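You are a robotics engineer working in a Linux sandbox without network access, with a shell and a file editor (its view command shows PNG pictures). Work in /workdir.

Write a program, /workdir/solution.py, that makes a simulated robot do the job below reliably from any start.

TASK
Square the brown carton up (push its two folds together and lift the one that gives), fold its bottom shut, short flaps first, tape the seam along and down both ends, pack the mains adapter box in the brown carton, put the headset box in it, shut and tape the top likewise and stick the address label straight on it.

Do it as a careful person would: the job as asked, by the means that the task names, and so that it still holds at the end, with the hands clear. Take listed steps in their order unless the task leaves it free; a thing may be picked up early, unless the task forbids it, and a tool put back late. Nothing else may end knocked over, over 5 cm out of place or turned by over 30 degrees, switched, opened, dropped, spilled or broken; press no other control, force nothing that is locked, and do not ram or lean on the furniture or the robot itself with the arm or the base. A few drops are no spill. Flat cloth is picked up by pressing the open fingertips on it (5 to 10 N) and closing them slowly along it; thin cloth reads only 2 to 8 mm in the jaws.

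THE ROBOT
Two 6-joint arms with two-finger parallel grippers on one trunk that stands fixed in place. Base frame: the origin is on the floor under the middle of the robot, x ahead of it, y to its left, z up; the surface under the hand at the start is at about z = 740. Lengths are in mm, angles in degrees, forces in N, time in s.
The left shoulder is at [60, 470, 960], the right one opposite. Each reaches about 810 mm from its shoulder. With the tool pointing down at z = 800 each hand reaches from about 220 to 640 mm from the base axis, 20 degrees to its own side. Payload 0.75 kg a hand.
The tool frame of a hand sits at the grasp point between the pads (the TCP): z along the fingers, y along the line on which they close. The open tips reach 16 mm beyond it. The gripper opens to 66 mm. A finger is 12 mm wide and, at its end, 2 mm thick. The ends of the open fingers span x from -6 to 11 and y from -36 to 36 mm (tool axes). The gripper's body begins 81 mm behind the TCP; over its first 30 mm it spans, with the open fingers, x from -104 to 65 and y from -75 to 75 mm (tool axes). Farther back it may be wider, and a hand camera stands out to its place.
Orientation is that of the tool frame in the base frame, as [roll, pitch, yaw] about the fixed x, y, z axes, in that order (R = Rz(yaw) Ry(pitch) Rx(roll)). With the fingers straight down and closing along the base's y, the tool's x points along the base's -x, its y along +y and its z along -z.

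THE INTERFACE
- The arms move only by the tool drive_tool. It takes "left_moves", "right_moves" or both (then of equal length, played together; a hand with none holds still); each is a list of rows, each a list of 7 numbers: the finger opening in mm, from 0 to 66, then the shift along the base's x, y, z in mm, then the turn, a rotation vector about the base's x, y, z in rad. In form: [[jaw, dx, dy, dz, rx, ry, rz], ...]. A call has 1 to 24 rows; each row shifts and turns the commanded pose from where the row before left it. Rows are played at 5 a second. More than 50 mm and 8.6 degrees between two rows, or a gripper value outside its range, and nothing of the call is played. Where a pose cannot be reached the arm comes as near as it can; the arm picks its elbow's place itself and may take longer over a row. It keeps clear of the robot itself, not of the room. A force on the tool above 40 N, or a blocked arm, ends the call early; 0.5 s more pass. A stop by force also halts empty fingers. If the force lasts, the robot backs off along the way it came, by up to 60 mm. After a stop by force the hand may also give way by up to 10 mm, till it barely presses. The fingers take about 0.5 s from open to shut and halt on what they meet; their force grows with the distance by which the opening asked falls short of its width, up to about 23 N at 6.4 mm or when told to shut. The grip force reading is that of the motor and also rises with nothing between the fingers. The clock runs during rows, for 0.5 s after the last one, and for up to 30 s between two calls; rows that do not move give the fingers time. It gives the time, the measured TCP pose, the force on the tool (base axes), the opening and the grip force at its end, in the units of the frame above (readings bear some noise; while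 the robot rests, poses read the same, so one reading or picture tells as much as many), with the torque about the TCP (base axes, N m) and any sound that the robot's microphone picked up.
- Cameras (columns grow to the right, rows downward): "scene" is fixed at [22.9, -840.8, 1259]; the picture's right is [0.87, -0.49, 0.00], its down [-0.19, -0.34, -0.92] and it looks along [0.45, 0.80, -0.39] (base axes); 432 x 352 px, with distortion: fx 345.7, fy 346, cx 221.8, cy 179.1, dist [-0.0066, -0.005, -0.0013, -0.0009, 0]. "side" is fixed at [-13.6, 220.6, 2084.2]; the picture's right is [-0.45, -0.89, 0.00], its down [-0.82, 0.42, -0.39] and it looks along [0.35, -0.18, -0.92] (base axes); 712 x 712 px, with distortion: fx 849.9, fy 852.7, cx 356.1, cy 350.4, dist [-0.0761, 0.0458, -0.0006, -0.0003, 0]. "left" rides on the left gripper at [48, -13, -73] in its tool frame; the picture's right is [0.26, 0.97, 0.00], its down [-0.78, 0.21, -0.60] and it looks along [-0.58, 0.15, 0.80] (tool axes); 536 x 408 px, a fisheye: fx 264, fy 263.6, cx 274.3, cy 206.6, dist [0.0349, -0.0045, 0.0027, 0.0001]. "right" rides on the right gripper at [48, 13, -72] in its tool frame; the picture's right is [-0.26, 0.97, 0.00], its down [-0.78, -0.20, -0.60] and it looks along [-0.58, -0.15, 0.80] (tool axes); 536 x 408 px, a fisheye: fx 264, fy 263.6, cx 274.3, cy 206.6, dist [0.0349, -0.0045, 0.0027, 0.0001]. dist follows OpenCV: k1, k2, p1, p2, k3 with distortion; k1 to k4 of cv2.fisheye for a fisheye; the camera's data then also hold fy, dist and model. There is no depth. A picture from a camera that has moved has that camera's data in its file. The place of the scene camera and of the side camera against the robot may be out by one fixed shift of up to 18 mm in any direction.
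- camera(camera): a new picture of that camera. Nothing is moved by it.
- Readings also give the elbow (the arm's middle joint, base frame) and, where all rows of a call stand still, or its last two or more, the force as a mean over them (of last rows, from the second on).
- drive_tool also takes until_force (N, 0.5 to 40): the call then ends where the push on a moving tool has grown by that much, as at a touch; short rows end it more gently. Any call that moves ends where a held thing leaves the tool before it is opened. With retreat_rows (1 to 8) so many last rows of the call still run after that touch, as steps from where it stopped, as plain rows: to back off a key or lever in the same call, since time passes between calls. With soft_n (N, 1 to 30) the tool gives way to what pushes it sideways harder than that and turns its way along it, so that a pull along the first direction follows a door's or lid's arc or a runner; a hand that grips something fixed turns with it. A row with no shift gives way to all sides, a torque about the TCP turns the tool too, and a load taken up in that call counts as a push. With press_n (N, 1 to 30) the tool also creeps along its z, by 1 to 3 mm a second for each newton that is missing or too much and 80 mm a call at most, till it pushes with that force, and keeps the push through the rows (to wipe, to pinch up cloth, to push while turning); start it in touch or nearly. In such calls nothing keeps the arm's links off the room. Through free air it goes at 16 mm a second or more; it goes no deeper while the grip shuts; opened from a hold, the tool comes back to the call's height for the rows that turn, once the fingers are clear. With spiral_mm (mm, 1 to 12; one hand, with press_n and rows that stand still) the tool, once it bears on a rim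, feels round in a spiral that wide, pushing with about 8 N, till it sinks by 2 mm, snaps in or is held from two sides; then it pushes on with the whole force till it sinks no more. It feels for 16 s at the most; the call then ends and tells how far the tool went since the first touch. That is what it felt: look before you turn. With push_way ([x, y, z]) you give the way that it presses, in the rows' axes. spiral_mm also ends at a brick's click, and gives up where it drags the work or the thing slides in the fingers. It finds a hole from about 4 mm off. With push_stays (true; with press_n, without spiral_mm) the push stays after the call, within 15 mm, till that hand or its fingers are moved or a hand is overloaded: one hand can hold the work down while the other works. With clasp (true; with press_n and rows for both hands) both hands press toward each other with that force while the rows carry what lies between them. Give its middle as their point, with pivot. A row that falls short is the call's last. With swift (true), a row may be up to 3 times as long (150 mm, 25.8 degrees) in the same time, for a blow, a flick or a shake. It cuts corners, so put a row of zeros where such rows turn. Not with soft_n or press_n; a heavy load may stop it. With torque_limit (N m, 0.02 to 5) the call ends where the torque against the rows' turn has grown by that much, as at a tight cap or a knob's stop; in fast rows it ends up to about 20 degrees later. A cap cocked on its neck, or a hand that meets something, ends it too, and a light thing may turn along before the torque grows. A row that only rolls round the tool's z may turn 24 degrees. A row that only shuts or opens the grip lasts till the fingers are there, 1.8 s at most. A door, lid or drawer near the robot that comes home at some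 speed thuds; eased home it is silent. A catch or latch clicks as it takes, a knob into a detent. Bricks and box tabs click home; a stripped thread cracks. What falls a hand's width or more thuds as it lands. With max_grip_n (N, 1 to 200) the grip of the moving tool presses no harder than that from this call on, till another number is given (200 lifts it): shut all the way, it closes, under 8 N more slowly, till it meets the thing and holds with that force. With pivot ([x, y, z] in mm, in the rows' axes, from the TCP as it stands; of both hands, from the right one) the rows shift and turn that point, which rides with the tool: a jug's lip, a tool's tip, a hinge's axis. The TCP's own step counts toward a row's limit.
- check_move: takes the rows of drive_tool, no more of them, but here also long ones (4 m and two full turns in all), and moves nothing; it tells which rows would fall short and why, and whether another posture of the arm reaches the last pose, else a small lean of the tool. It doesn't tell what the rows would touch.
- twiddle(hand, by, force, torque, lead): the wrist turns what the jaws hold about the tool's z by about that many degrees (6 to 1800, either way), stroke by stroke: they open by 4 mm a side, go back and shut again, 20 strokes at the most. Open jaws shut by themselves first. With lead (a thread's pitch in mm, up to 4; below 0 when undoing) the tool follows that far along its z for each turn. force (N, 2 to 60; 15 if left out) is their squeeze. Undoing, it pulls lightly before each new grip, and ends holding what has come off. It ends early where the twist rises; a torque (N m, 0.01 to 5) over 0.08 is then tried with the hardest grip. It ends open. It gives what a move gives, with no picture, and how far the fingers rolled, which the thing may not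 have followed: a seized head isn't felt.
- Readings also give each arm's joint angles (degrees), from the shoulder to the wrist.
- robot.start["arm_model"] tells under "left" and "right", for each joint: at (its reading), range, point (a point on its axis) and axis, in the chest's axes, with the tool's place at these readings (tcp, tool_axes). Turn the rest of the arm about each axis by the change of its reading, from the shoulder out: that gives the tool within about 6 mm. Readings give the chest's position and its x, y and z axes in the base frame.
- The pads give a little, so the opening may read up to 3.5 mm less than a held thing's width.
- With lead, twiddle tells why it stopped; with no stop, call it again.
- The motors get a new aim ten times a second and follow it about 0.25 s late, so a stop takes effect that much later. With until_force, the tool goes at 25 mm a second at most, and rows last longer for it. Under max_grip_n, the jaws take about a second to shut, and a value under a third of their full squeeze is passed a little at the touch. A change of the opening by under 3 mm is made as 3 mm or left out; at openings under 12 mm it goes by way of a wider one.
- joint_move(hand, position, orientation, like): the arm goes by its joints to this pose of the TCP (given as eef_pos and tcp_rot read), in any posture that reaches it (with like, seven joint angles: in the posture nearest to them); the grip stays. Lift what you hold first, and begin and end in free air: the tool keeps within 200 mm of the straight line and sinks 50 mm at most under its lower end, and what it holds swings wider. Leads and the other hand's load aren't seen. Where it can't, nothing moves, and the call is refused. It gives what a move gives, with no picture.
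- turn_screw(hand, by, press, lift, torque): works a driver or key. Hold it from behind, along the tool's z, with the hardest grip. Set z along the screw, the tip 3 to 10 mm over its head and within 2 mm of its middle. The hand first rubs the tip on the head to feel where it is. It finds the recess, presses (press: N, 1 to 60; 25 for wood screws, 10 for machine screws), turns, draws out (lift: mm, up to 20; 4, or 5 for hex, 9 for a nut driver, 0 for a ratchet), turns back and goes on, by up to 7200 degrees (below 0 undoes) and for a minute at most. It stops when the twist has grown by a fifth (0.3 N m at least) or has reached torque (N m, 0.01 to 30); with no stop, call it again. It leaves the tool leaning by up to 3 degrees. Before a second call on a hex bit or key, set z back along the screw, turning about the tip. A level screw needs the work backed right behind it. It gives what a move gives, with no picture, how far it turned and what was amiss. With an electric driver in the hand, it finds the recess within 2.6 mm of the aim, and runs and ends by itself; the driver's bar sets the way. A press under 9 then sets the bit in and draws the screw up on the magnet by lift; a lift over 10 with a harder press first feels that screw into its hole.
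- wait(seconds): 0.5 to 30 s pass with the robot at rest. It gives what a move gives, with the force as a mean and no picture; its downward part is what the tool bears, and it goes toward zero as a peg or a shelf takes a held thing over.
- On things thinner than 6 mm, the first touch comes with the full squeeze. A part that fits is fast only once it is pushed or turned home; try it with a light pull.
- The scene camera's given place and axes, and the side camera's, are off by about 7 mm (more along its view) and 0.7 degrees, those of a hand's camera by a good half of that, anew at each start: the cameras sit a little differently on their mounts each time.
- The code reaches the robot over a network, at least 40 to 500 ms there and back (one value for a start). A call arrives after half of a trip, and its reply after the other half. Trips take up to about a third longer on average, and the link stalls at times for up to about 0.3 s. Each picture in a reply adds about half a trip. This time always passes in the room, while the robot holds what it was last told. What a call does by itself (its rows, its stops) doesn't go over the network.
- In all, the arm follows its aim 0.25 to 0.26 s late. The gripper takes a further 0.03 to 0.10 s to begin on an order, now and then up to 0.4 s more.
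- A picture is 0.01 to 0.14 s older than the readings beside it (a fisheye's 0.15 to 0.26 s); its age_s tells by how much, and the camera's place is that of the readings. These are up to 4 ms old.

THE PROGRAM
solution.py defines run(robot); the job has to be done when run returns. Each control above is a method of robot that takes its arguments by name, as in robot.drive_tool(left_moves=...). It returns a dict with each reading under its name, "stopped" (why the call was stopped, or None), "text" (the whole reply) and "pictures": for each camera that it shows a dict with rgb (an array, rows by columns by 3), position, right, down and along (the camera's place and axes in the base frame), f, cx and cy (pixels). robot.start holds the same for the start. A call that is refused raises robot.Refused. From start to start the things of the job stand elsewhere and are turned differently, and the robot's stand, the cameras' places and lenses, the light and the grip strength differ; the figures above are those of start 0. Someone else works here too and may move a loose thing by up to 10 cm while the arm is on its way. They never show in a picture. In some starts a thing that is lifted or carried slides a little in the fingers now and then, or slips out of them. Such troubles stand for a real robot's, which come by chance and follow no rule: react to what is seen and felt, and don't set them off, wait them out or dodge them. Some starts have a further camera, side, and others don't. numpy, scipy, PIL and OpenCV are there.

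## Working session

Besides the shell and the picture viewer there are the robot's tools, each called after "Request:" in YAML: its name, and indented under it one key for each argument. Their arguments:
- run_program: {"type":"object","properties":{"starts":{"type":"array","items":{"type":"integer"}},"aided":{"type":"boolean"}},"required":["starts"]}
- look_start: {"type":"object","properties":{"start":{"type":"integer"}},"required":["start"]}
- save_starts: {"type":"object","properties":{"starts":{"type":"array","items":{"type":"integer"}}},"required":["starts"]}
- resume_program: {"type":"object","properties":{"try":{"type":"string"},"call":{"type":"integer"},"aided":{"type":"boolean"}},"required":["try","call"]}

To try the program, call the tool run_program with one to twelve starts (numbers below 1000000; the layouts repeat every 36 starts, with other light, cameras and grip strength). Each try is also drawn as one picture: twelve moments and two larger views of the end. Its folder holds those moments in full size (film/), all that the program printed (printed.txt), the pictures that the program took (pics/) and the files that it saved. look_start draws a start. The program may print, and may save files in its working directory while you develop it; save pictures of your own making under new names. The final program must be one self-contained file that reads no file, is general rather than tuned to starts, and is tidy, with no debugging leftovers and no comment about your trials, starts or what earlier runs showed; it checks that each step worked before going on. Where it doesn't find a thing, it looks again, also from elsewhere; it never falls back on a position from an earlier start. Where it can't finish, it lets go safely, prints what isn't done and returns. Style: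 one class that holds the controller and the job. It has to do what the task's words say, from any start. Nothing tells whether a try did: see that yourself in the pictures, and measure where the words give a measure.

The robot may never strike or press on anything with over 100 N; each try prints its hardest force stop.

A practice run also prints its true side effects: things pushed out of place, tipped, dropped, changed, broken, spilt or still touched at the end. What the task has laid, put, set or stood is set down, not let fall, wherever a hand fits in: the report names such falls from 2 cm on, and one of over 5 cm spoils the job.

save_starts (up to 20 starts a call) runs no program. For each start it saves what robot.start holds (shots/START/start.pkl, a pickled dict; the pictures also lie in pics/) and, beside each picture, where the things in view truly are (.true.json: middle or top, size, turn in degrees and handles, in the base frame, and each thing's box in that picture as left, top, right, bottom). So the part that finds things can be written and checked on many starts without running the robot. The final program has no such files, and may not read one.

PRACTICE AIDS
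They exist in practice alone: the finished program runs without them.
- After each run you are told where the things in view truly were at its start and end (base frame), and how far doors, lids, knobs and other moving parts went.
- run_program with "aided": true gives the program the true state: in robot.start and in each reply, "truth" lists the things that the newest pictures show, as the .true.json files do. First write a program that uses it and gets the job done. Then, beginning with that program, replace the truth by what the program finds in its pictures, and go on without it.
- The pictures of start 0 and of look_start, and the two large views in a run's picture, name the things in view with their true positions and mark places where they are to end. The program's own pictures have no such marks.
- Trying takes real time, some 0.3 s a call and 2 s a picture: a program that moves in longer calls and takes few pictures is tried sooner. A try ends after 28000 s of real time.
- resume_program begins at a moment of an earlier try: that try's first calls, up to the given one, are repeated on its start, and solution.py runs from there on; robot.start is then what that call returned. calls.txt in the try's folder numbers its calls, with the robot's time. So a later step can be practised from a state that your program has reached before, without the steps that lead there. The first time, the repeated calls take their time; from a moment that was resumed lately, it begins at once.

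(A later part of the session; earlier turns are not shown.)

Request:
run_program:
  starts: [0,12,31,45,64,39,41,56,58,62]
  aided: true

```text
start 0: the program ran to its end; ended at 255 s after 156 calls; force stops 0; side effects: none; picture: runs/085_start0/film.png
truly, at the start (base frame, mm): brown carton middle [471.0, -62.0, 742.0], turned -88.0 degrees; mains adapter box middle [308.0, 115.0, 758.0], turned 91.0 degrees; brown carton inside top [427.0, -63.0, 818.0], turned -88.0 degrees; headset box middle [404.0, 240.0, 756.0], turned 153.0 degrees; address label middle [583.0, 140.0, 815.0], turned -76.0 degrees; brown carton front bottom flap middle [383.0, -65.0, 742.0], turned to 0.0 degrees (shut 90.0, open 0.0); brown carton left bottom flap middle [385.0, -30.0, 748.0], turned to 0.0 degrees (shut 90.0, open 0.0); brown carton back bottom flap middle [389.0, -215.0, 751.0], turned to 0.0 degrees (shut 90.0, open 0.0); brown carton right bottom flap middle [394.0, -250.0, 744.0], turned to -0.0 degrees (shut 90.0, open 0.0); brown carton left wall middle [470.0, -27.0, 748.0], turned to 2.0 degrees (shut 90.0, open 0.0); brown carton back wall middle [478.0, -211.0, 751.0], turned to 178.0 degrees (shut 90.0, open 0.0); brown carton right wall middle [479.0, -247.0, 744.0], turned to 2.0 degrees (shut 90.0, open 0.0); brown carton left top flap middle [555.0, -23.0, 748.0], turned to 0.0 degrees (shut 90.0, open 0.0); brown carton front top flap middle [560.0, -58.0, 742.0], turned to 0.0 degrees (shut 90.0, open 0.0); label feeder middle [608.0, 146.0, 777.0], turned -76.0 degrees; brown carton back top flap middle [566.0, -208.0, 751.0], turned to 0.0 degrees (shut 90.0, open 0.0)
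truly, at the end (base frame, mm): brown carton middle [416.0, -59.0, 742.0], turned -94.0 degrees; mains adapter box middle [515.0, 302.0, 758.0], turned 91.0 degrees; brown carton inside top [372.0, -56.0, 818.0], turned -94.0 degrees; headset box middle [404.0, 240.0, 756.0], turned 153.0 degrees; address label middle [583.0, 140.0, 815.0], turned -76.0 degrees; brown carton left wall middle [418.0, -24.0, 748.0], turned to 2.0 degrees (shut 90.0, open 0.0); brown carton right wall middle [404.0, -244.0, 744.0], turned to 2.0 degrees (shut 90.0, open 0.0); brown carton left top flap middle [503.0, -30.0, 748.0], turned to 0.0 degrees (shut 90.0, open 0.0); brown carton right bottom flap middle [320.0, -238.0, 744.0], turned to -0.0 degrees (shut 90.0, open 0.0); brown carton left bottom flap middle [334.0, -19.0, 748.0], turned to 0.0 degrees (shut 90.0, open 0.0); brown carton right top flap middle [489.0, -249.0, 744.0], turned to -0.0 degrees (shut 90.0, open 0.0); brown carton back wall middle [407.0, -209.0, 751.0], turned to 178.0 degrees (shut 90.0, open 0.0); brown carton front top flap middle [505.0, -65.0, 742.0], turned to 0.1 degrees (shut 90.0, open 0.0); brown carton back bottom flap middle [318.0, -203.0, 751.0], turned to 0.0 degrees (shut 90.0, open 0.0); brown carton back top flap middle [495.0, -215.0, 751.0], turned to 0.0 degrees (shut 90.0, open 0.0); brown carton front bottom flap middle [328.0, -54.0, 742.0], turned to 0.0 degrees (shut 90.0, open 0.0)
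truly, parts that move: brown carton front bottom flap turns from 90 (shut) to 0 (open) degrees: 0 at the start, 0 to 0 on the way, 0 at the end; brown carton left bottom flap turns from 90 (shut) to 0 (open) degrees: 0 at the start, 0 to 0 on the way, 0 at the end; brown carton back bottom flap turns from 90 (shut) to 0 (open) degrees: 0 at the start, 0 to 0 on the way, 0 at the end; brown carton right bottom flap turns from 90 (shut) to 0 (open) degrees: -0 at the start, -0 to -0 on the way, -0 at the end; brown carton left wall turns from 90 (shut) to 0 (open) degrees: 2 at the start, 2 to 2 on the way, 2 at the end; brown carton back wall turns from 90 (shut) to 0 (open) degrees: 178 at the start, 178 to 178 on the way, 178 at the end; brown carton right wall turns from 90 (shut) to 0 (open) degrees: 2 at the start, 2 to 2 on the way, 2 at the end; brown carton left top flap turns from 90 (shut) to 0 (open) degrees: 0 at the start, 0 to 0 on the way, 0 at the end
FAIL make room RuntimeError('a move was cut short (stopped in row 5 (left hand): the held thing left the tool; the commanded pose is no
FAIL open the carton RuntimeError('a hand cannot get down to the table')
FAIL open the carton RuntimeError('a hand cannot get down to the table')
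given up

start 12: the program ran to its end; ended at 605 s after 304 calls; force stops 1, the hardest at 40 N; side effects: mo carton front top is still touched; picture: runs/085_start12/film.png
truly, at the start (base frame, mm): brown carton middle [469.0, -239.0, 742.0], turned -99.0 degrees; mains adapter box middle [393.0, 15.0, 758.0], turned 46.0 degrees; brown carton inside top [425.0, -232.0, 818.0], turned -99.0 degrees; headset box middle [401.0, 141.0, 756.0], turned 1.0 degrees; address label middle [528.0, 111.0, 815.0], turned -96.0 degrees; brown carton back wall middle [447.0, -387.0, 751.0], turned to 178.0 degrees (shut 90.0, open 0.0); brown carton back top flap middle [534.0, -400.0, 751.0], turned to 0.0 degrees (shut 90.0, open 0.0); brown carton back bottom flap middle [359.0, -373.0, 751.0], turned to 0.0 degrees (shut 90.0, open 0.0); brown carton front top flap middle [557.0, -252.0, 742.0], turned to 0.0 degrees (shut 90.0, open 0.0); brown carton left wall middle [475.0, -204.0, 748.0], turned to 2.0 degrees (shut 90.0, open 0.0); brown carton left top flap middle [559.0, -217.0, 748.0], turned to 0.0 degrees (shut 90.0, open 0.0); brown carton front bottom flap middle [382.0, -225.0, 742.0], turned to 0.0 degrees (shut 90.0, open 0.0); brown carton left bottom flap middle [391.0, -191.0, 748.0], turned to 0.0 degrees (shut 90.0, open 0.0); leaflet middle [761.0, -268.0, 873.0], turned -101.0 degrees; blue tape gun middle [457.0, -643.0, 769.0], turned -6.0 degrees; label feeder middle [554.0, 108.0, 777.0], turned -96.0 degrees
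truly, at the end (base frame, mm): brown carton middle [433.0, -50.0, 792.0], turned -44.0 degrees; mains adapter box middle [367.0, -156.0, 765.0], turned -47.0 degrees; brown carton inside top [379.0, -105.0, 748.0], turned -44.0 degrees; headset box middle [329.0, -65.0, 795.0], turned 130.0 degrees; address label middle [528.0, 111.0, 815.0], turned -96.0 degrees; brown carton front top flap middle [437.0, -46.0, 881.0], turned to -8.6 degrees (shut 90.0, open 0.0); brown carton left top flap middle [314.0, -43.0, 868.0], turned to 40.3 degrees (shut 90.0, open 0.0); brown carton left wall middle [297.0, -25.0, 792.0], turned to 92.3 degrees (shut 90.0, open 0.0); brown carton back top flap middle [316.0, -161.0, 881.0], turned to -10.8 degrees (shut 90.0, open 0.0); brown carton right top flap middle [437.0, -159.0, 864.0], turned to 50.0 degrees (shut 90.0, open 0.0); brown carton left bottom flap middle [323.0, -53.0, 745.0], turned to 89.7 degrees (shut 90.0, open 0.0); brown carton front bottom flap middle [406.0, -77.0, 742.0], turned to 90.0 degrees (shut 90.0, open 0.0); brown carton back wall middle [321.0, -156.0, 792.0], turned to 87.7 degrees (shut 90.0, open 0.0); brown carton back bottom flap middle [348.0, -128.0, 742.0], turned to 90.0 degrees (shut 90.0, open 0.0); brown carton right wall middle [457.0, -181.0, 792.0], turned to 92.3 degrees (shut 90.0, open 0.0); label feeder middle [554.0, 108.0, 777.0], turned -96.0 degrees
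truly, parts that move: brown carton back wall turns from 90 (shut) to 0 (open) degrees: 178 at the start, 45 to 178 on the way, 87.7 at the end; brown carton back top flap turns from 90 (shut) to 0 (open) degrees: 0 at the start, -11.6 to 1.2 on the way, -10.8 at the end; brown carton back bottom flap turns from 90 (shut) to 0 (open) degrees: 0 at the start, 0 to 90.3 on the way, 90 at the end; brown carton front top flap turns from 90 (shut) to 0 (open) degrees: 0 at the start, -9.9 to 3.1 on the way, -8.6 at the end; brown carton left wall turns from 90 (shut) to 0 (open) degrees: 2 at the start, 2 to 135 on the way, 92.3 at the end; brown carton left top flap turns from 90 (shut) to 0 (open) degrees: 0 at the start, -18.3 to 81.8 on the way, 40.3 at the end; brown carton front bottom flap turns from 90 (shut) to 0 (open) degrees: 0 at the start, -6.5 to 90.3 on the way, 90 at the end; brown carton left bottom flap turns from 90 (shut) to 0 (open) degrees: 0 at the start, -0.6 to 104.2 on the way, 89.7 at the end
FAIL pack the headset box RuntimeError('the left arm cannot reach [387. 138. 854.]')
FAIL pack the headset box RuntimeError('a move was cut short (stopped in row 8 (left hand): the force on the tool passed its limit at 40 N (the re
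FAIL shut and tape the top RuntimeError('a long flap is not between the fingers')
given up

start 31: the program ran to its end; ended at 288 s after 165 calls; force stops 0; side effects: none; picture: runs/085_start31/film.png
truly, at the start (base frame, mm): brown carton middle [470.0, -58.0, 742.0], turned -83.0 degrees; mains adapter box middle [414.0, 166.0, 758.0], turned 102.0 degrees; brown carton inside top [426.0, -63.0, 818.0], turned -83.0 degrees; headset box middle [563.0, 151.0, 756.0], turned 61.0 degrees; address label middle [690.0, 247.0, 815.0], turned -77.0 degrees; brown carton left bottom flap middle [382.0, -33.0, 748.0], turned to 0.0 degrees (shut 90.0, open 0.0); brown carton front bottom flap middle [382.0, -68.0, 742.0], turned to 0.0 degrees (shut 90.0, open 0.0); brown carton left wall middle [466.0, -23.0, 748.0], turned to 2.0 degrees (shut 90.0, open 0.0); brown carton back bottom flap middle [400.0, -217.0, 751.0], turned to 0.0 degrees (shut 90.0, open 0.0); brown carton left top flap middle [551.0, -13.0, 748.0], turned to 0.0 degrees (shut 90.0, open 0.0); brown carton right bottom flap middle [408.0, -251.0, 744.0], turned to -0.0 degrees (shut 90.0, open 0.0); brown carton front top flap middle [559.0, -47.0, 742.0], turned to 0.0 degrees (shut 90.0, open 0.0); brown carton back wall middle [488.0, -207.0, 751.0], turned to 178.0 degrees (shut 90.0, open 0.0); label feeder middle [716.0, 253.0, 777.0], turned -77.0 degrees; brown carton right wall middle [492.0, -242.0, 744.0], turned to 2.0 degrees (shut 90.0, open 0.0)
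truly, at the end (base frame, mm): brown carton middle [448.0, -144.0, 866.0], turned -47.0 degrees; mains adapter box middle [394.0, 359.0, 758.0], turned 88.0 degrees; brown carton inside top [504.0, -92.0, 911.0], turned -47.0 degrees; headset box middle [513.0, 356.0, 756.0], turned 45.0 degrees; address label middle [690.0, 247.0, 815.0], turned -77.0 degrees; brown carton front bottom flap middle [448.0, -144.0, 955.0], turned to -0.5 degrees (shut 90.0, open 0.0); brown carton left bottom flap middle [453.0, -34.0, 913.0], turned to 90.3 degrees (shut 90.0, open 0.0); brown carton back bottom flap middle [534.0, -54.0, 942.0], turned to 49.3 degrees (shut 90.0, open 0.0); brown carton left wall middle [425.0, -7.0, 866.0], turned to 92.4 degrees (shut 90.0, open 0.0); brown carton right bottom flap middle [551.0, -144.0, 916.0], turned to 84.8 degrees (shut 90.0, open 0.0); brown carton back wall middle [555.0, -34.0, 866.0], turned to 87.6 degrees (shut 90.0, open 0.0); brown carton right wall middle [578.0, -171.0, 866.0], turned to 92.4 degrees (shut 90.0, open 0.0); brown carton left top flap middle [425.0, -8.0, 781.0], turned to 0.1 degrees (shut 90.0, open 0.0); brown carton front top flap middle [447.0, -145.0, 778.0], turned to -0.8 degrees (shut 90.0, open 0.0); brown carton back top flap middle [551.0, -38.0, 777.0], turned to 8.5 degrees (shut 90.0, open 0.0); brown carton right top flap middle [578.0, -171.0, 781.0], turned to 0.1 degrees (shut 90.0, open 0.0)
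truly, parts that move: brown carton left bottom flap turns from 90 (shut) to 0 (open) degrees: 0 at the start, -4.7 to 127.8 on the way, 90.3 at the end; brown carton front bottom flap turns from 90 (shut) to 0 (open) degrees: 0 at the start, -6.8 to 9.9 on the way, -0.5 at the end; brown carton left wall turns from 90 (shut) to 0 (open) degrees: 2 at the start, 2 to 123.7 on the way, 92.4 at the end; brown carton back bottom flap turns from 90 (shut) to 0 (open) degrees: 0 at the start, -0.7 to 90.7 on the way, 49.3 at the end; brown carton left top flap turns from 90 (shut) to 0 (open) degrees: 0 at the start, -0.1 to 0.1 on the way, 0.1 at the end; brown carton right bottom flap turns from 90 (shut) to 0 (open) degrees: -0 at the start, -0 to 105.5 on the way, 84.8 at the end; brown carton front top flap turns from 90 (shut) to 0 (open) degrees: 0 at the start, -11.3 to 1.9 on the way, -0.8 at the end; brown carton back wall turns from 90 (shut) to 0 (open) degrees: 178 at the start, 56.3 to 178 on the way, 87.6 at the end
FAIL shut and tape the bottom RuntimeError('a long flap is not down')
FAIL shut and tape the bottom RuntimeError('the right arm cannot reach [ 551.  -74. 1026.]')
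FAIL shut and tape the bottom RuntimeError('the right arm cannot reach [ 550.  -75. 1026.]')
given up

start 45: the program ran to its end; ended at 82 s after 52 calls; force stops 0; side effects: none; picture: runs/085_start45/film.png
truly, at the start (base frame, mm): brown carton middle [492.0, -193.0, 742.0], turned -80.0 degrees; mains adapter box middle [487.0, 9.0, 758.0], turned 175.0 degrees; brown carton inside top [448.0, -201.0, 818.0], turned -80.0 degrees; headset box middle [435.0, 109.0, 756.0], turned -176.0 degrees; address label middle [578.0, 130.0, 815.0], turned -78.0 degrees; brown carton left bottom flap middle [402.0, -173.0, 748.0], turned to 0.0 degrees (shut 90.0, open 0.0); brown carton front bottom flap middle [404.0, -208.0, 742.0], turned to 0.0 degrees (shut 90.0, open 0.0); brown carton left wall middle [486.0, -159.0, 748.0], turned to 2.0 degrees (shut 90.0, open 0.0); brown carton back bottom flap middle [429.0, -356.0, 751.0], turned to 0.0 degrees (shut 90.0, open 0.0); brown carton left top flap middle [570.0, -145.0, 748.0], turned to 0.0 degrees (shut 90.0, open 0.0); brown carton back wall middle [517.0, -341.0, 751.0], turned to 178.0 degrees (shut 90.0, open 0.0); brown carton right bottom flap middle [439.0, -390.0, 744.0], turned to -0.0 degrees (shut 90.0, open 0.0); brown carton front top flap middle [580.0, -179.0, 742.0], turned to 0.0 degrees (shut 90.0, open 0.0); brown carton back top flap middle [604.0, -327.0, 751.0], turned to 0.0 degrees (shut 90.0, open 0.0); label feeder middle [604.0, 135.0, 777.0], turned -78.0 degrees
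truly, at the end (base frame, mm): brown carton middle [492.0, -193.0, 742.0], turned -80.0 degrees; mains adapter box middle [724.0, 251.0, 758.0], turned 136.0 degrees; brown carton inside top [448.0, -201.0, 818.0], turned -80.0 degrees; headset box middle [435.0, 109.0, 756.0], turned -176.0 degrees; address label middle [578.0, 130.0, 815.0], turned -78.0 degrees; brown carton back bottom flap middle [429.0, -356.0, 751.0], turned to 0.0 degrees (shut 90.0, open 0.0); brown carton right bottom flap middle [439.0, -390.0, 744.0], turned to -0.0 degrees (shut 90.0, open 0.0); brown carton left bottom flap middle [402.0, -173.0, 748.0], turned to 0.0 degrees (shut 90.0, open 0.0); brown carton front bottom flap middle [404.0, -208.0, 742.0], turned to 0.0 degrees (shut 90.0, open 0.0); brown carton back wall middle [517.0, -341.0, 751.0], turned to 178.0 degrees (shut 90.0, open 0.0); brown carton left wall middle [486.0, -159.0, 748.0], turned to 2.0 degrees (shut 90.0, open 0.0); brown carton left top flap middle [570.0, -145.0, 748.0], turned to 0.0 degrees (shut 90.0, open 0.0); brown carton back top flap middle [604.0, -327.0, 751.0], turned to 0.0 degrees (shut 90.0, open 0.0); brown carton front top flap middle [580.0, -179.0, 742.0], turned to 0.0 degrees (shut 90.0, open 0.0); label feeder middle [604.0, 135.0, 777.0], turned -78.0 degrees; blue tape gun middle [509.0, -589.0, 769.0], turned 8.0 degrees
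truly, parts that move: brown carton left bottom flap turns from 90 (shut) to 0 (open) degrees: 0 at the start, 0 to 0 on the way, 0 at the end; brown carton front bottom flap turns from 90 (shut) to 0 (open) degrees: 0 at the start, 0 to 0 on the way, 0 at the end; brown carton left wall turns from 90 (shut) to 0 (open) degrees: 2 at the start, 2 to 2 on the way, 2 at the end; brown carton back bottom flap turns from 90 (shut) to 0 (open) degrees: 0 at the start, 0 to 0 on the way, 0 at the end; brown carton left top flap turns from 90 (shut) to 0 (open) degrees: 0 at the start, 0 to 0 on the way, 0 at the end; brown carton back wall turns from 90 (shut) to 0 (open) degrees: 178 at the start, 178 to 178 on the way, 178 at the end; brown carton right bottom flap turns from 90 (shut) to 0 (open) degrees: -0 at the start, -0 to -0 on the way, -0 at the end; brown carton front top flap turns from 90 (shut) to 0 (open) degrees: 0 at the start, 0 to 0 on the way, 0 at the end
FAIL make room RuntimeError("there is no way within the arms' reach")
FAIL make room RuntimeError("there is no way within the arms' reach")
FAIL make room RuntimeError("there is no way within the arms' reach")
given up

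start 64: the program ran to its end; ended at 131 s after 83 calls; force stops 0; side effects: none; picture: runs/085_start64/film.png
truly, at the start (base frame, mm): brown carton middle [421.0, -200.0, 742.0], turned -86.0 degrees; mains adapter box middle [409.0, -12.0, 758.0], turned 81.0 degrees; brown carton inside top [377.0, -204.0, 818.0], turned -86.0 degrees; headset box middle [397.0, 155.0, 756.0], turned -116.0 degrees; address label middle [633.0, 111.0, 815.0], turned -111.0 degrees; brown carton back wall middle [432.0, -350.0, 751.0], turned to 178.0 degrees (shut 90.0, open 0.0); brown carton back top flap middle [520.0, -344.0, 751.0], turned to 0.0 degrees (shut 90.0, open 0.0); brown carton right top flap middle [519.0, -379.0, 744.0], turned to -0.0 degrees (shut 90.0, open 0.0); brown carton right wall middle [434.0, -385.0, 744.0], turned to 2.0 degrees (shut 90.0, open 0.0); brown carton back bottom flap middle [343.0, -356.0, 751.0], turned to 0.0 degrees (shut 90.0, open 0.0); brown carton right bottom flap middle [350.0, -391.0, 744.0], turned to -0.0 degrees (shut 90.0, open 0.0); brown carton front top flap middle [510.0, -194.0, 742.0], turned to 0.0 degrees (shut 90.0, open 0.0); brown carton left top flap middle [504.0, -159.0, 748.0], turned to 0.0 degrees (shut 90.0, open 0.0); brown carton left wall middle [419.0, -165.0, 748.0], turned to 2.0 degrees (shut 90.0, open 0.0); brown carton front bottom flap middle [333.0, -207.0, 742.0], turned to 0.0 degrees (shut 90.0, open 0.0); brown carton left bottom flap middle [334.0, -171.0, 748.0], turned to 0.0 degrees (shut 90.0, open 0.0)
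truly, at the end (base frame, mm): brown carton middle [421.0, -200.0, 742.0], turned -86.0 degrees; mains adapter box middle [409.0, -12.0, 758.0], turned 81.0 degrees; brown carton inside top [377.0, -204.0, 818.0], turned -86.0 degrees; headset box middle [397.0, 155.0, 756.0], turned -116.0 degrees; address label middle [633.0, 111.0, 815.0], turned -111.0 degrees; brown carton back bottom flap middle [343.0, -356.0, 751.0], turned to 0.0 degrees (shut 90.0, open 0.0); brown carton right bottom flap middle [350.0, -391.0, 744.0], turned to -0.0 degrees (shut 90.0, open 0.0); brown carton back wall middle [432.0, -350.0, 751.0], turned to 178.0 degrees (shut 90.0, open 0.0); brown carton right wall middle [434.0, -385.0, 744.0], turned to 2.0 degrees (shut 90.0, open 0.0); brown carton back top flap middle [520.0, -344.0, 751.0], turned to 0.0 degrees (shut 90.0, open 0.0); brown carton right top flap middle [519.0, -379.0, 744.0], turned to -0.0 degrees (shut 90.0, open 0.0); brown carton front bottom flap middle [333.0, -207.0, 742.0], turned to 0.0 degrees (shut 90.0, open 0.0); brown carton left bottom flap middle [334.0, -171.0, 748.0], turned to 0.0 degrees (shut 90.0, open 0.0); brown carton left wall middle [419.0, -165.0, 748.0], turned to 2.0 degrees (shut 90.0, open 0.0); brown carton left top flap middle [504.0, -159.0, 748.0], turned to 0.0 degrees (shut 90.0, open 0.0); brown carton front top flap middle [510.0, -194.0, 742.0], turned to 0.0 degrees (shut 90.0, open 0.0)
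truly, parts that move: brown carton back wall turns from 90 (shut) to 0 (open) degrees: 178 at the start, 178 to 178 on the way, 178 at the end; brown carton back top flap turns from 90 (shut) to 0 (open) degrees: 0 at the start, 0 to 0 on the way, 0 at the end; brown carton right top flap turns from 90 (shut) to 0 (open) degrees: -0 at the start, -0 to -0 on the way, -0 at the end; brown carton right wall turns from 90 (shut) to 0 (open) degrees: 2 at the start, 2 to 2 on the way, 2 at the end; brown carton back bottom flap turns from 90 (shut) to 0 (open) degrees: 0 at the start, 0 to 0 on the way, 0 at the end; brown carton right bottom flap turns from 90 (shut) to 0 (open) degrees: -0 at the start, -0 to -0 on the way, -0 at the end; brown carton front top flap turns from 90 (shut) to 0 (open) degrees: 0 at the start, 0 to 0 on the way, 0 at the end; brown carton left top flap turns from 90 (shut) to 0 (open) degrees: 0 at the start, 0 to 0 on the way, 0 at the end
FAIL look over the table RuntimeError("the flat carton's outline is not clear")
FAIL look over the table RuntimeError("the flat carton's outline is not clear")
FAIL look over the table RuntimeError("the flat carton's outline is not clear")
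given up

start 39: the program ran to its end; ended at 726 s after 411 calls; force stops 1, the hardest at 50 N; side effects: mo carton back top is still touched; mo carton front top is still touched; mo gun is still touched; mo gun does not stay where it was left; picture: runs/085_start39/film.png
truly, at the start (base frame, mm): brown carton middle [470.0, -78.0, 742.0], turned -99.0 degrees; mains adapter box middle [380.0, 133.0, 758.0], turned 77.0 degrees; brown carton inside top [426.0, -71.0, 818.0], turned -99.0 degrees; headset box middle [471.0, 111.0, 756.0], turned -105.0 degrees; address label middle [622.0, 145.0, 815.0], turned -128.0 degrees; brown carton back bottom flap middle [360.0, -213.0, 751.0], turned to 0.0 degrees (shut 90.0, open 0.0); brown carton back wall middle [448.0, -226.0, 751.0], turned to 178.0 degrees (shut 90.0, open 0.0); brown carton front bottom flap middle [382.0, -65.0, 742.0], turned to 0.0 degrees (shut 90.0, open 0.0); brown carton right bottom flap middle [358.0, -248.0, 744.0], turned to -0.0 degrees (shut 90.0, open 0.0); brown carton left bottom flap middle [391.0, -31.0, 748.0], turned to 0.0 degrees (shut 90.0, open 0.0); brown carton left wall middle [475.0, -43.0, 748.0], turned to 2.0 degrees (shut 90.0, open 0.0); brown carton back top flap middle [535.0, -240.0, 751.0], turned to 0.0 degrees (shut 90.0, open 0.0); brown carton front top flap middle [558.0, -91.0, 742.0], turned to 0.0 degrees (shut 90.0, open 0.0); brown carton left top flap middle [559.0, -56.0, 748.0], turned to 0.0 degrees (shut 90.0, open 0.0); label feeder middle [642.0, 129.0, 777.0], turned -128.0 degrees; blue tape gun middle [590.0, -476.0, 769.0], turned -6.0 degrees
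truly, at the end (base frame, mm): brown carton middle [465.0, -45.0, 792.0], turned -43.0 degrees; mains adapter box middle [448.0, -137.0, 765.0], turned 138.0 degrees; brown carton inside top [413.0, -101.0, 748.0], turned -43.0 degrees; headset box middle [370.0, -61.0, 763.0], turned -41.0 degrees; address label middle [622.0, 145.0, 815.0], turned -128.0 degrees; brown carton left top flap middle [357.0, -51.0, 839.0], turned to 90.0 degrees (shut 90.0, open 0.0); brown carton back top flap middle [385.0, -128.0, 843.0], turned to 90.3 degrees (shut 90.0, open 0.0); brown carton front top flap middle [439.0, -73.0, 843.0], turned to 90.3 degrees (shut 90.0, open 0.0); blue tape gun middle [551.0, -217.0, 957.0], turned -176.0 degrees; brown carton left wall middle [330.0, -25.0, 792.0], turned to 90.6 degrees (shut 90.0, open 0.0); brown carton back wall middle [359.0, -157.0, 792.0], turned to 89.4 degrees (shut 90.0, open 0.0); brown carton right top flap middle [467.0, -150.0, 839.0], turned to 90.0 degrees (shut 90.0, open 0.0); brown carton right wall middle [494.0, -176.0, 792.0], turned to 90.6 degrees (shut 90.0, open 0.0); label feeder middle [642.0, 129.0, 777.0], turned -128.0 degrees; leaflet middle [847.0, -58.0, 873.0], turned -92.0 degrees
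truly, parts that move: brown carton back bottom flap turns from 90 (shut) to 0 (open) degrees: 0 at the start, -0.1 to 90.3 on the way, 90 at the end; brown carton back wall turns from 90 (shut) to 0 (open) degrees: 178 at the start, 45.6 to 178 on the way, 89.4 at the end; brown carton front bottom flap turns from 90 (shut) to 0 (open) degrees: 0 at the start, -3.8 to 90.3 on the way, 90 at the end; brown carton right bottom flap turns from 90 (shut) to 0 (open) degrees: -0 at the start, -0.1 to 103.2 on the way, 89.7 at the end; brown carton left bottom flap turns from 90 (shut) to 0 (open) degrees: 0 at the start, -1.3 to 103 on the way, 89.7 at the end; brown carton left wall turns from 90 (shut) to 0 (open) degrees: 2 at the start, 2 to 134.4 on the way, 90.6 at the end; brown carton back top flap turns from 90 (shut) to 0 (open) degrees: 0 at the start, -10.6 to 90.3 on the way, 90.3 at the end; brown carton front top flap turns from 90 (shut) to 0 (open) degrees: 0 at the start, -10.3 to 90.3 on the way, 90.3 at the end
FAIL shut and tape the top RuntimeError('a move was cut short (stopped in row 7 (left hand): the force on the tool passed its limit at 50 N (the re
FAIL shut and tape the top RuntimeError('the roller does not meet the carton')
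FAIL shut and tape the top RuntimeError('the roller does not meet the carton')
given up

start 41: the program ran to its end; ended at 163 s after 95 calls; force stops 0; side effects: none; picture: runs/085_start41/film.png
truly, at the start (base frame, mm): brown carton middle [431.0, 9.0, 742.0], turned -100.0 degrees; mains adapter box middle [254.0, 137.0, 758.0], turned 49.0 degrees; brown carton inside top [387.0, 17.0, 818.0], turned -100.0 degrees; headset box middle [270.0, 258.0, 756.0], turned 178.0 degrees; address label middle [538.0, 208.0, 815.0], turned -76.0 degrees; label feeder middle [563.0, 214.0, 777.0], turned -76.0 degrees; brown carton back bottom flap middle [318.0, -123.0, 751.0], turned to 0.0 degrees (shut 90.0, open 0.0); brown carton front bottom flap middle [343.0, 24.0, 742.0], turned to 0.0 degrees (shut 90.0, open 0.0); brown carton left bottom flap middle [353.0, 58.0, 748.0], turned to 0.0 degrees (shut 90.0, open 0.0); brown carton back wall middle [406.0, -138.0, 751.0], turned to 178.0 degrees (shut 90.0, open 0.0); brown carton left wall middle [437.0, 44.0, 748.0], turned to 2.0 degrees (shut 90.0, open 0.0); brown carton back top flap middle [493.0, -153.0, 751.0], turned to 0.0 degrees (shut 90.0, open 0.0); brown carton front top flap middle [519.0, -6.0, 742.0], turned to 0.0 degrees (shut 90.0, open 0.0); brown carton left top flap middle [521.0, 30.0, 748.0], turned to 0.0 degrees (shut 90.0, open 0.0)
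truly, at the end (base frame, mm): brown carton middle [431.0, 9.0, 742.0], turned -100.0 degrees; mains adapter box middle [254.0, 137.0, 758.0], turned 49.0 degrees; brown carton inside top [387.0, 17.0, 818.0], turned -100.0 degrees; headset box middle [270.0, 258.0, 756.0], turned 178.0 degrees; address label middle [538.0, 208.0, 815.0], turned -76.0 degrees; brown carton right bottom flap middle [316.0, -159.0, 744.0], turned to -0.0 degrees (shut 90.0, open 0.0); brown carton back bottom flap middle [318.0, -123.0, 751.0], turned to 0.0 degrees (shut 90.0, open 0.0); brown carton right wall middle [400.0, -173.0, 744.0], turned to 2.0 degrees (shut 90.0, open 0.0); brown carton back wall middle [406.0, -138.0, 751.0], turned to 178.0 degrees (shut 90.0, open 0.0); brown carton back top flap middle [493.0, -153.0, 751.0], turned to 0.0 degrees (shut 90.0, open 0.0); blue tape gun middle [400.0, -437.0, 769.0], turned 33.0 degrees; brown carton front bottom flap middle [343.0, 24.0, 742.0], turned to 0.0 degrees (shut 90.0, open 0.0); brown carton left bottom flap middle [353.0, 58.0, 748.0], turned to 0.0 degrees (shut 90.0, open 0.0); kit board middle [441.0, 765.0, 749.0], turned -90.0 degrees; brown carton left wall middle [437.0, 44.0, 748.0], turned to 2.0 degrees (shut 90.0, open 0.0); brown carton front top flap middle [519.0, -6.0, 742.0], turned to 0.0 degrees (shut 90.0, open 0.0)
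truly, parts that move: brown carton back bottom flap turns from 90 (shut) to 0 (open) degrees: 0 at the start, 0 to 0 on the way, 0 at the end; brown carton front bottom flap turns from 90 (shut) to 0 (open) degrees: 0 at the start, 0 to 0 on the way, 0 at the end; brown carton left bottom flap turns from 90 (shut) to 0 (open) degrees: 0 at the start, 0 to 0 on the way, 0 at the end; brown carton back wall turns from 90 (shut) to 0 (open) degrees: 178 at the start, 178 to 178 on the way, 178 at the end; brown carton left wall turns from 90 (shut) to 0 (open) degrees: 2 at the start, 2 to 2 on the way, 2 at the end; brown carton back top flap turns from 90 (shut) to 0 (open) degrees: 0 at the start, 0 to 0 on the way, 0 at the end; brown carton front top flap turns from 90 (shut) to 0 (open) degrees: 0 at the start, 0 to 0 on the way, 0 at the end; brown carton left top flap turns from 90 (shut) to 0 (open) degrees: 0 at the start, 0 to 0 on the way, 0 at the end
FAIL make room RuntimeError('the mains adapter box is not to be seen')
FAIL make room RuntimeError('the mains adapter box is not to be seen')
FAIL make room RuntimeError('the mains adapter box is not to be seen')
given up

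start 56: the program ran to its end; ended at 806 s after 426 calls; force stops 1, the hardest at 40 N; side effects: none; picture: runs/085_start56/film.png
truly, at the start (base frame, mm): brown carton middle [362.0, -131.0, 742.0], turned -86.0 degrees; mains adapter box middle [243.0, 174.0, 758.0], turned 81.0 degrees; brown carton inside top [318.0, -134.0, 818.0], turned -86.0 degrees; headset box middle [343.0, 129.0, 756.0], turned -30.0 degrees; address label middle [538.0, 139.0, 815.0], turned -72.0 degrees; brown carton left wall middle [360.0, -96.0, 748.0], turned to 2.0 degrees (shut 90.0, open 0.0); brown carton left bottom flap middle [275.0, -102.0, 748.0], turned to 0.0 degrees (shut 90.0, open 0.0); brown carton front bottom flap middle [274.0, -137.0, 742.0], turned to 0.0 degrees (shut 90.0, open 0.0); brown carton left top flap middle [445.0, -89.0, 748.0], turned to 0.0 degrees (shut 90.0, open 0.0); brown carton front top flap middle [451.0, -124.0, 742.0], turned to 0.0 degrees (shut 90.0, open 0.0); brown carton back wall middle [373.0, -280.0, 751.0], turned to 178.0 degrees (shut 90.0, open 0.0); brown carton back bottom flap middle [285.0, -287.0, 751.0], turned to 0.0 degrees (shut 90.0, open 0.0); brown carton back top flap middle [462.0, -274.0, 751.0], turned to 0.0 degrees (shut 90.0, open 0.0); label feeder middle [563.0, 147.0, 777.0], turned -72.0 degrees; leaflet middle [728.0, -162.0, 873.0], turned -86.0 degrees
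truly, at the end (base frame, mm): brown carton middle [444.0, -45.0, 792.0], turned -39.0 degrees; headset box middle [370.0, -65.0, 763.0], turned 148.0 degrees; address label middle [390.0, -133.0, 845.0], turned -129.0 degrees; brown carton back top flap middle [377.0, -139.0, 843.0], turned to 90.2 degrees (shut 90.0, open 0.0); brown carton right top flap middle [455.0, -154.0, 839.0], turned to 89.9 degrees (shut 90.0, open 0.0); brown carton back wall middle [353.0, -169.0, 792.0], turned to 92.6 degrees (shut 90.0, open 0.0); brown carton left top flap middle [342.0, -59.0, 839.0], turned to 89.9 degrees (shut 90.0, open 0.0); brown carton front top flap middle [421.0, -75.0, 843.0], turned to 90.2 degrees (shut 90.0, open 0.0); brown carton right wall middle [486.0, -177.0, 792.0], turned to 87.4 degrees (shut 90.0, open 0.0); brown carton back bottom flap middle [377.0, -139.0, 742.0], turned to 90.0 degrees (shut 90.0, open 0.0); brown carton left wall middle [312.0, -37.0, 792.0], turned to 87.4 degrees (shut 90.0, open 0.0); brown carton left bottom flap middle [342.0, -59.0, 745.0], turned to 89.7 degrees (shut 90.0, open 0.0); brown carton front bottom flap middle [421.0, -75.0, 742.0], turned to 90.0 degrees (shut 90.0, open 0.0); blue tape gun middle [487.0, -496.0, 769.0], turned 14.0 degrees; label feeder middle [563.0, 147.0, 777.0], turned -72.0 degrees
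truly, parts that move: brown carton left wall turns from 90 (shut) to 0 (open) degrees: 2 at the start, 2 to 130.2 on the way, 87.4 at the end; brown carton left bottom flap turns from 90 (shut) to 0 (open) degrees: 0 at the start, -1.2 to 103.7 on the way, 89.7 at the end; brown carton front bottom flap turns from 90 (shut) to 0 (open) degrees: 0 at the start, -6 to 90.3 on the way, 90 at the end; brown carton left top flap turns from 90 (shut) to 0 (open) degrees: 0 at the start, 0 to 99.1 on the way, 89.9 at the end; brown carton front top flap turns from 90 (shut) to 0 (open) degrees: 0 at the start, -10.8 to 90.3 on the way, 90.2 at the end; brown carton back wall turns from 90 (shut) to 0 (open) degrees: 178 at the start, 49.8 to 178 on the way, 92.6 at the end; brown carton back bottom flap turns from 90 (shut) to 0 (open) degrees: 0 at the start, 0 to 90.3 on the way, 90 at the end; brown carton back top flap turns from 90 (shut) to 0 (open) degrees: 0 at the start, -12.2 to 90.3 on the way, 90.2 at the end
FAIL pack the headset box RuntimeError('a move was cut short (stopped in row 3 (left hand): the force on the tool passed its limit at 40 N (the re
FAIL shut and tape the top RuntimeError('a long flap is not between the fingers')
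The job is done.

start 58: the program ran to its end; ended at 821 s after 432 calls; force stops 2, the hardest at 41 N; side effects: none; picture: runs/085_start58/film.png
truly, at the start (base frame, mm): brown carton middle [394.0, -227.0, 742.0], turned -75.0 degrees; mains adapter box middle [349.0, 101.0, 758.0], turned 153.0 degrees; brown carton inside top [351.0, -238.0, 818.0], turned -75.0 degrees; headset box middle [454.0, -26.0, 756.0], turned -113.0 degrees; address label middle [570.0, 36.0, 815.0], turned -80.0 degrees; brown carton back wall middle [432.0, -372.0, 751.0], turned to 178.0 degrees (shut 90.0, open 0.0); brown carton back top flap middle [518.0, -349.0, 751.0], turned to 0.0 degrees (shut 90.0, open 0.0); brown carton right wall middle [442.0, -406.0, 744.0], turned to 2.0 degrees (shut 90.0, open 0.0); brown carton back bottom flap middle [347.0, -395.0, 751.0], turned to 0.0 degrees (shut 90.0, open 0.0); brown carton right bottom flap middle [359.0, -427.0, 744.0], turned to -0.0 degrees (shut 90.0, open 0.0); blue tape gun middle [492.0, -560.0, 769.0], turned 24.0 degrees; brown carton front top flap middle [479.0, -204.0, 742.0], turned to 0.0 degrees (shut 90.0, open 0.0); label feeder middle [596.0, 40.0, 777.0], turned -80.0 degrees; brown carton left wall middle [384.0, -193.0, 748.0], turned to 2.0 degrees (shut 90.0, open 0.0); brown carton left top flap middle [467.0, -171.0, 748.0], turned to 0.0 degrees (shut 90.0, open 0.0); brown carton front bottom flap middle [308.0, -250.0, 742.0], turned to 0.0 degrees (shut 90.0, open 0.0)
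truly, at the end (base frame, mm): brown carton middle [496.0, -104.0, 792.0], turned -53.0 degrees; address label middle [570.0, 36.0, 815.0], turned -80.0 degrees; brown carton left top flap middle [387.0, -90.0, 839.0], turned to 89.9 degrees (shut 90.0, open 0.0); brown carton back top flap middle [400.0, -168.0, 843.0], turned to 90.1 degrees (shut 90.0, open 0.0); brown carton back wall middle [370.0, -191.0, 792.0], turned to 87.8 degrees (shut 90.0, open 0.0); brown carton left wall middle [365.0, -58.0, 792.0], turned to 92.2 degrees (shut 90.0, open 0.0); brown carton front top flap middle [465.0, -127.0, 843.0], turned to 90.2 degrees (shut 90.0, open 0.0); brown carton right top flap middle [478.0, -205.0, 839.0], turned to 89.9 degrees (shut 90.0, open 0.0); brown carton right wall middle [500.0, -237.0, 792.0], turned to 92.2 degrees (shut 90.0, open 0.0); label feeder middle [596.0, 40.0, 777.0], turned -80.0 degrees
truly, parts that move: brown carton back wall turns from 90 (shut) to 0 (open) degrees: 178 at the start, 45 to 178 on the way, 87.8 at the end; brown carton back top flap turns from 90 (shut) to 0 (open) degrees: 0 at the start, -10.6 to 90.3 on the way, 90.1 at the end; brown carton right wall turns from 90 (shut) to 0 (open) degrees: 2 at the start, 2 to 135 on the way, 92.2 at the end; brown carton back bottom flap turns from 90 (shut) to 0 (open) degrees: 0 at the start, 0 to 90.3 on the way, 90 at the end; brown carton right bottom flap turns from 90 (shut) to 0 (open) degrees: -0 at the start, -0 to 105.5 on the way, 89.7 at the end; brown carton front top flap turns from 90 (shut) to 0 (open) degrees: 0 at the start, -10.8 to 90.3 on the way, 90.2 at the end; brown carton left wall turns from 90 (shut) to 0 (open) degrees: 2 at the start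, 2 to 135 on the way, 92.2 at the end; brown carton left top flap turns from 90 (shut) to 0 (open) degrees: 0 at the start, 0 to 108.3 on the way, 89.9 at the end
FAIL stick the label on RuntimeError('a move was cut short (stopped in row 3 (left hand): the force on the tool passed its limit at 41 N (the re
FAIL stick the label on RuntimeError('a move was cut short (stopped in row 3 (left hand): the force on the tool passed its limit at 40 N (the re
FAIL stick the label on RuntimeError('the label is not on the carton')
given up

start 62: the program ran to its end; ended at 58 s after 41 calls; force stops 0; side effects: none; picture: runs/085_start62/film.png
truly, at the start (base frame, mm): brown carton middle [436.0, -56.0, 742.0], turned -97.0 degrees; mains adapter box middle [345.0, 187.0, 758.0], turned 34.0 degrees; brown carton inside top [392.0, -51.0, 818.0], turned -97.0 degrees; headset box middle [481.0, 133.0, 756.0], turned 69.0 degrees; address label middle [615.0, 171.0, 815.0], turned -81.0 degrees; brown carton front bottom flap middle [348.0, -46.0, 742.0], turned to 0.0 degrees (shut 90.0, open 0.0); brown carton left bottom flap middle [356.0, -12.0, 748.0], turned to 0.0 degrees (shut 90.0, open 0.0); brown carton back bottom flap middle [330.0, -195.0, 751.0], turned to 0.0 degrees (shut 90.0, open 0.0); brown carton left wall middle [440.0, -22.0, 748.0], turned to 2.0 degrees (shut 90.0, open 0.0); brown carton back wall middle [418.0, -205.0, 751.0], turned to 178.0 degrees (shut 90.0, open 0.0); brown carton left top flap middle [524.0, -32.0, 748.0], turned to 0.0 degrees (shut 90.0, open 0.0); brown carton front top flap middle [524.0, -67.0, 742.0], turned to 0.0 degrees (shut 90.0, open 0.0); brown carton back top flap middle [506.0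, -216.0, 751.0], turned to 0.0 degrees (shut 90.0, open 0.0); label feeder middle [640.0, 175.0, 777.0], turned -81.0 degrees; blue tape gun middle [541.0, -402.0, 769.0], turned 29.0 degrees
truly, at the end (base frame, mm): brown carton middle [436.0, -56.0, 742.0], turned -97.0 degrees; mains adapter box middle [345.0, 187.0, 758.0], turned 34.0 degrees; brown carton inside top [392.0, -51.0, 818.0], turned -97.0 degrees; headset box middle [481.0, 133.0, 756.0], turned 69.0 degrees; address label middle [615.0, 171.0, 815.0], turned -81.0 degrees; brown carton left bottom flap middle [356.0, -12.0, 748.0], turned to 0.0 degrees (shut 90.0, open 0.0); brown carton back bottom flap middle [330.0, -195.0, 751.0], turned to 0.0 degrees (shut 90.0, open 0.0); brown carton right bottom flap middle [330.0, -230.0, 744.0], turned to -0.0 degrees (shut 90.0, open 0.0); brown carton front bottom flap middle [348.0, -46.0, 742.0], turned to 0.0 degrees (shut 90.0, open 0.0); brown carton left wall middle [440.0, -22.0, 748.0], turned to 2.0 degrees (shut 90.0, open 0.0); brown carton back wall middle [418.0, -205.0, 751.0], turned to 178.0 degrees (shut 90.0, open 0.0); brown carton left top flap middle [524.0, -32.0, 748.0], turned to 0.0 degrees (shut 90.0, open 0.0); brown carton back top flap middle [506.0, -216.0, 751.0], turned to 0.0 degrees (shut 90.0, open 0.0); brown carton front top flap middle [524.0, -67.0, 742.0], turned to 0.0 degrees (shut 90.0, open 0.0); blue tape gun middle [541.0, -402.0, 769.0], turned 29.0 degrees; label feeder middle [640.0, 175.0, 777.0], turned -81.0 degrees
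truly, parts that move: brown carton front bottom flap turns from 90 (shut) to 0 (open) degrees: 0 at the start, 0 to 0 on the way, 0 at the end; brown carton left bottom flap turns from 90 (shut) to 0 (open) degrees: 0 at the start, 0 to 0 on the way, 0 at the end; brown carton back bottom flap turns from 90 (shut) to 0 (open) degrees: 0 at the start, 0 to 0 on the way, 0 at the end; brown carton left wall turns from 90 (shut) to 0 (open) degrees: 2 at the start, 2 to 2 on the way, 2 at the end; brown carton back wall turns from 90 (shut) to 0 (open) degrees: 178 at the start, 178 to 178 on the way, 178 at the end; brown carton left top flap turns from 90 (shut) to 0 (open) degrees: 0 at the start, 0 to 0 on the way, 0 at the end; brown carton front top flap turns from 90 (shut) to 0 (open) degrees: 0 at the start, 0 to 0 on the way, 0 at the end; brown carton back top flap turns from 90 (shut) to 0 (open) degrees: 0 at the start, 0 to 0 on the way, 0 at the end
FAIL make room RuntimeError("there is no way within the arms' reach")
FAIL make room RuntimeError("there is no way within the arms' reach")
FAIL make room RuntimeError("there is no way within the arms' reach")
given up
```

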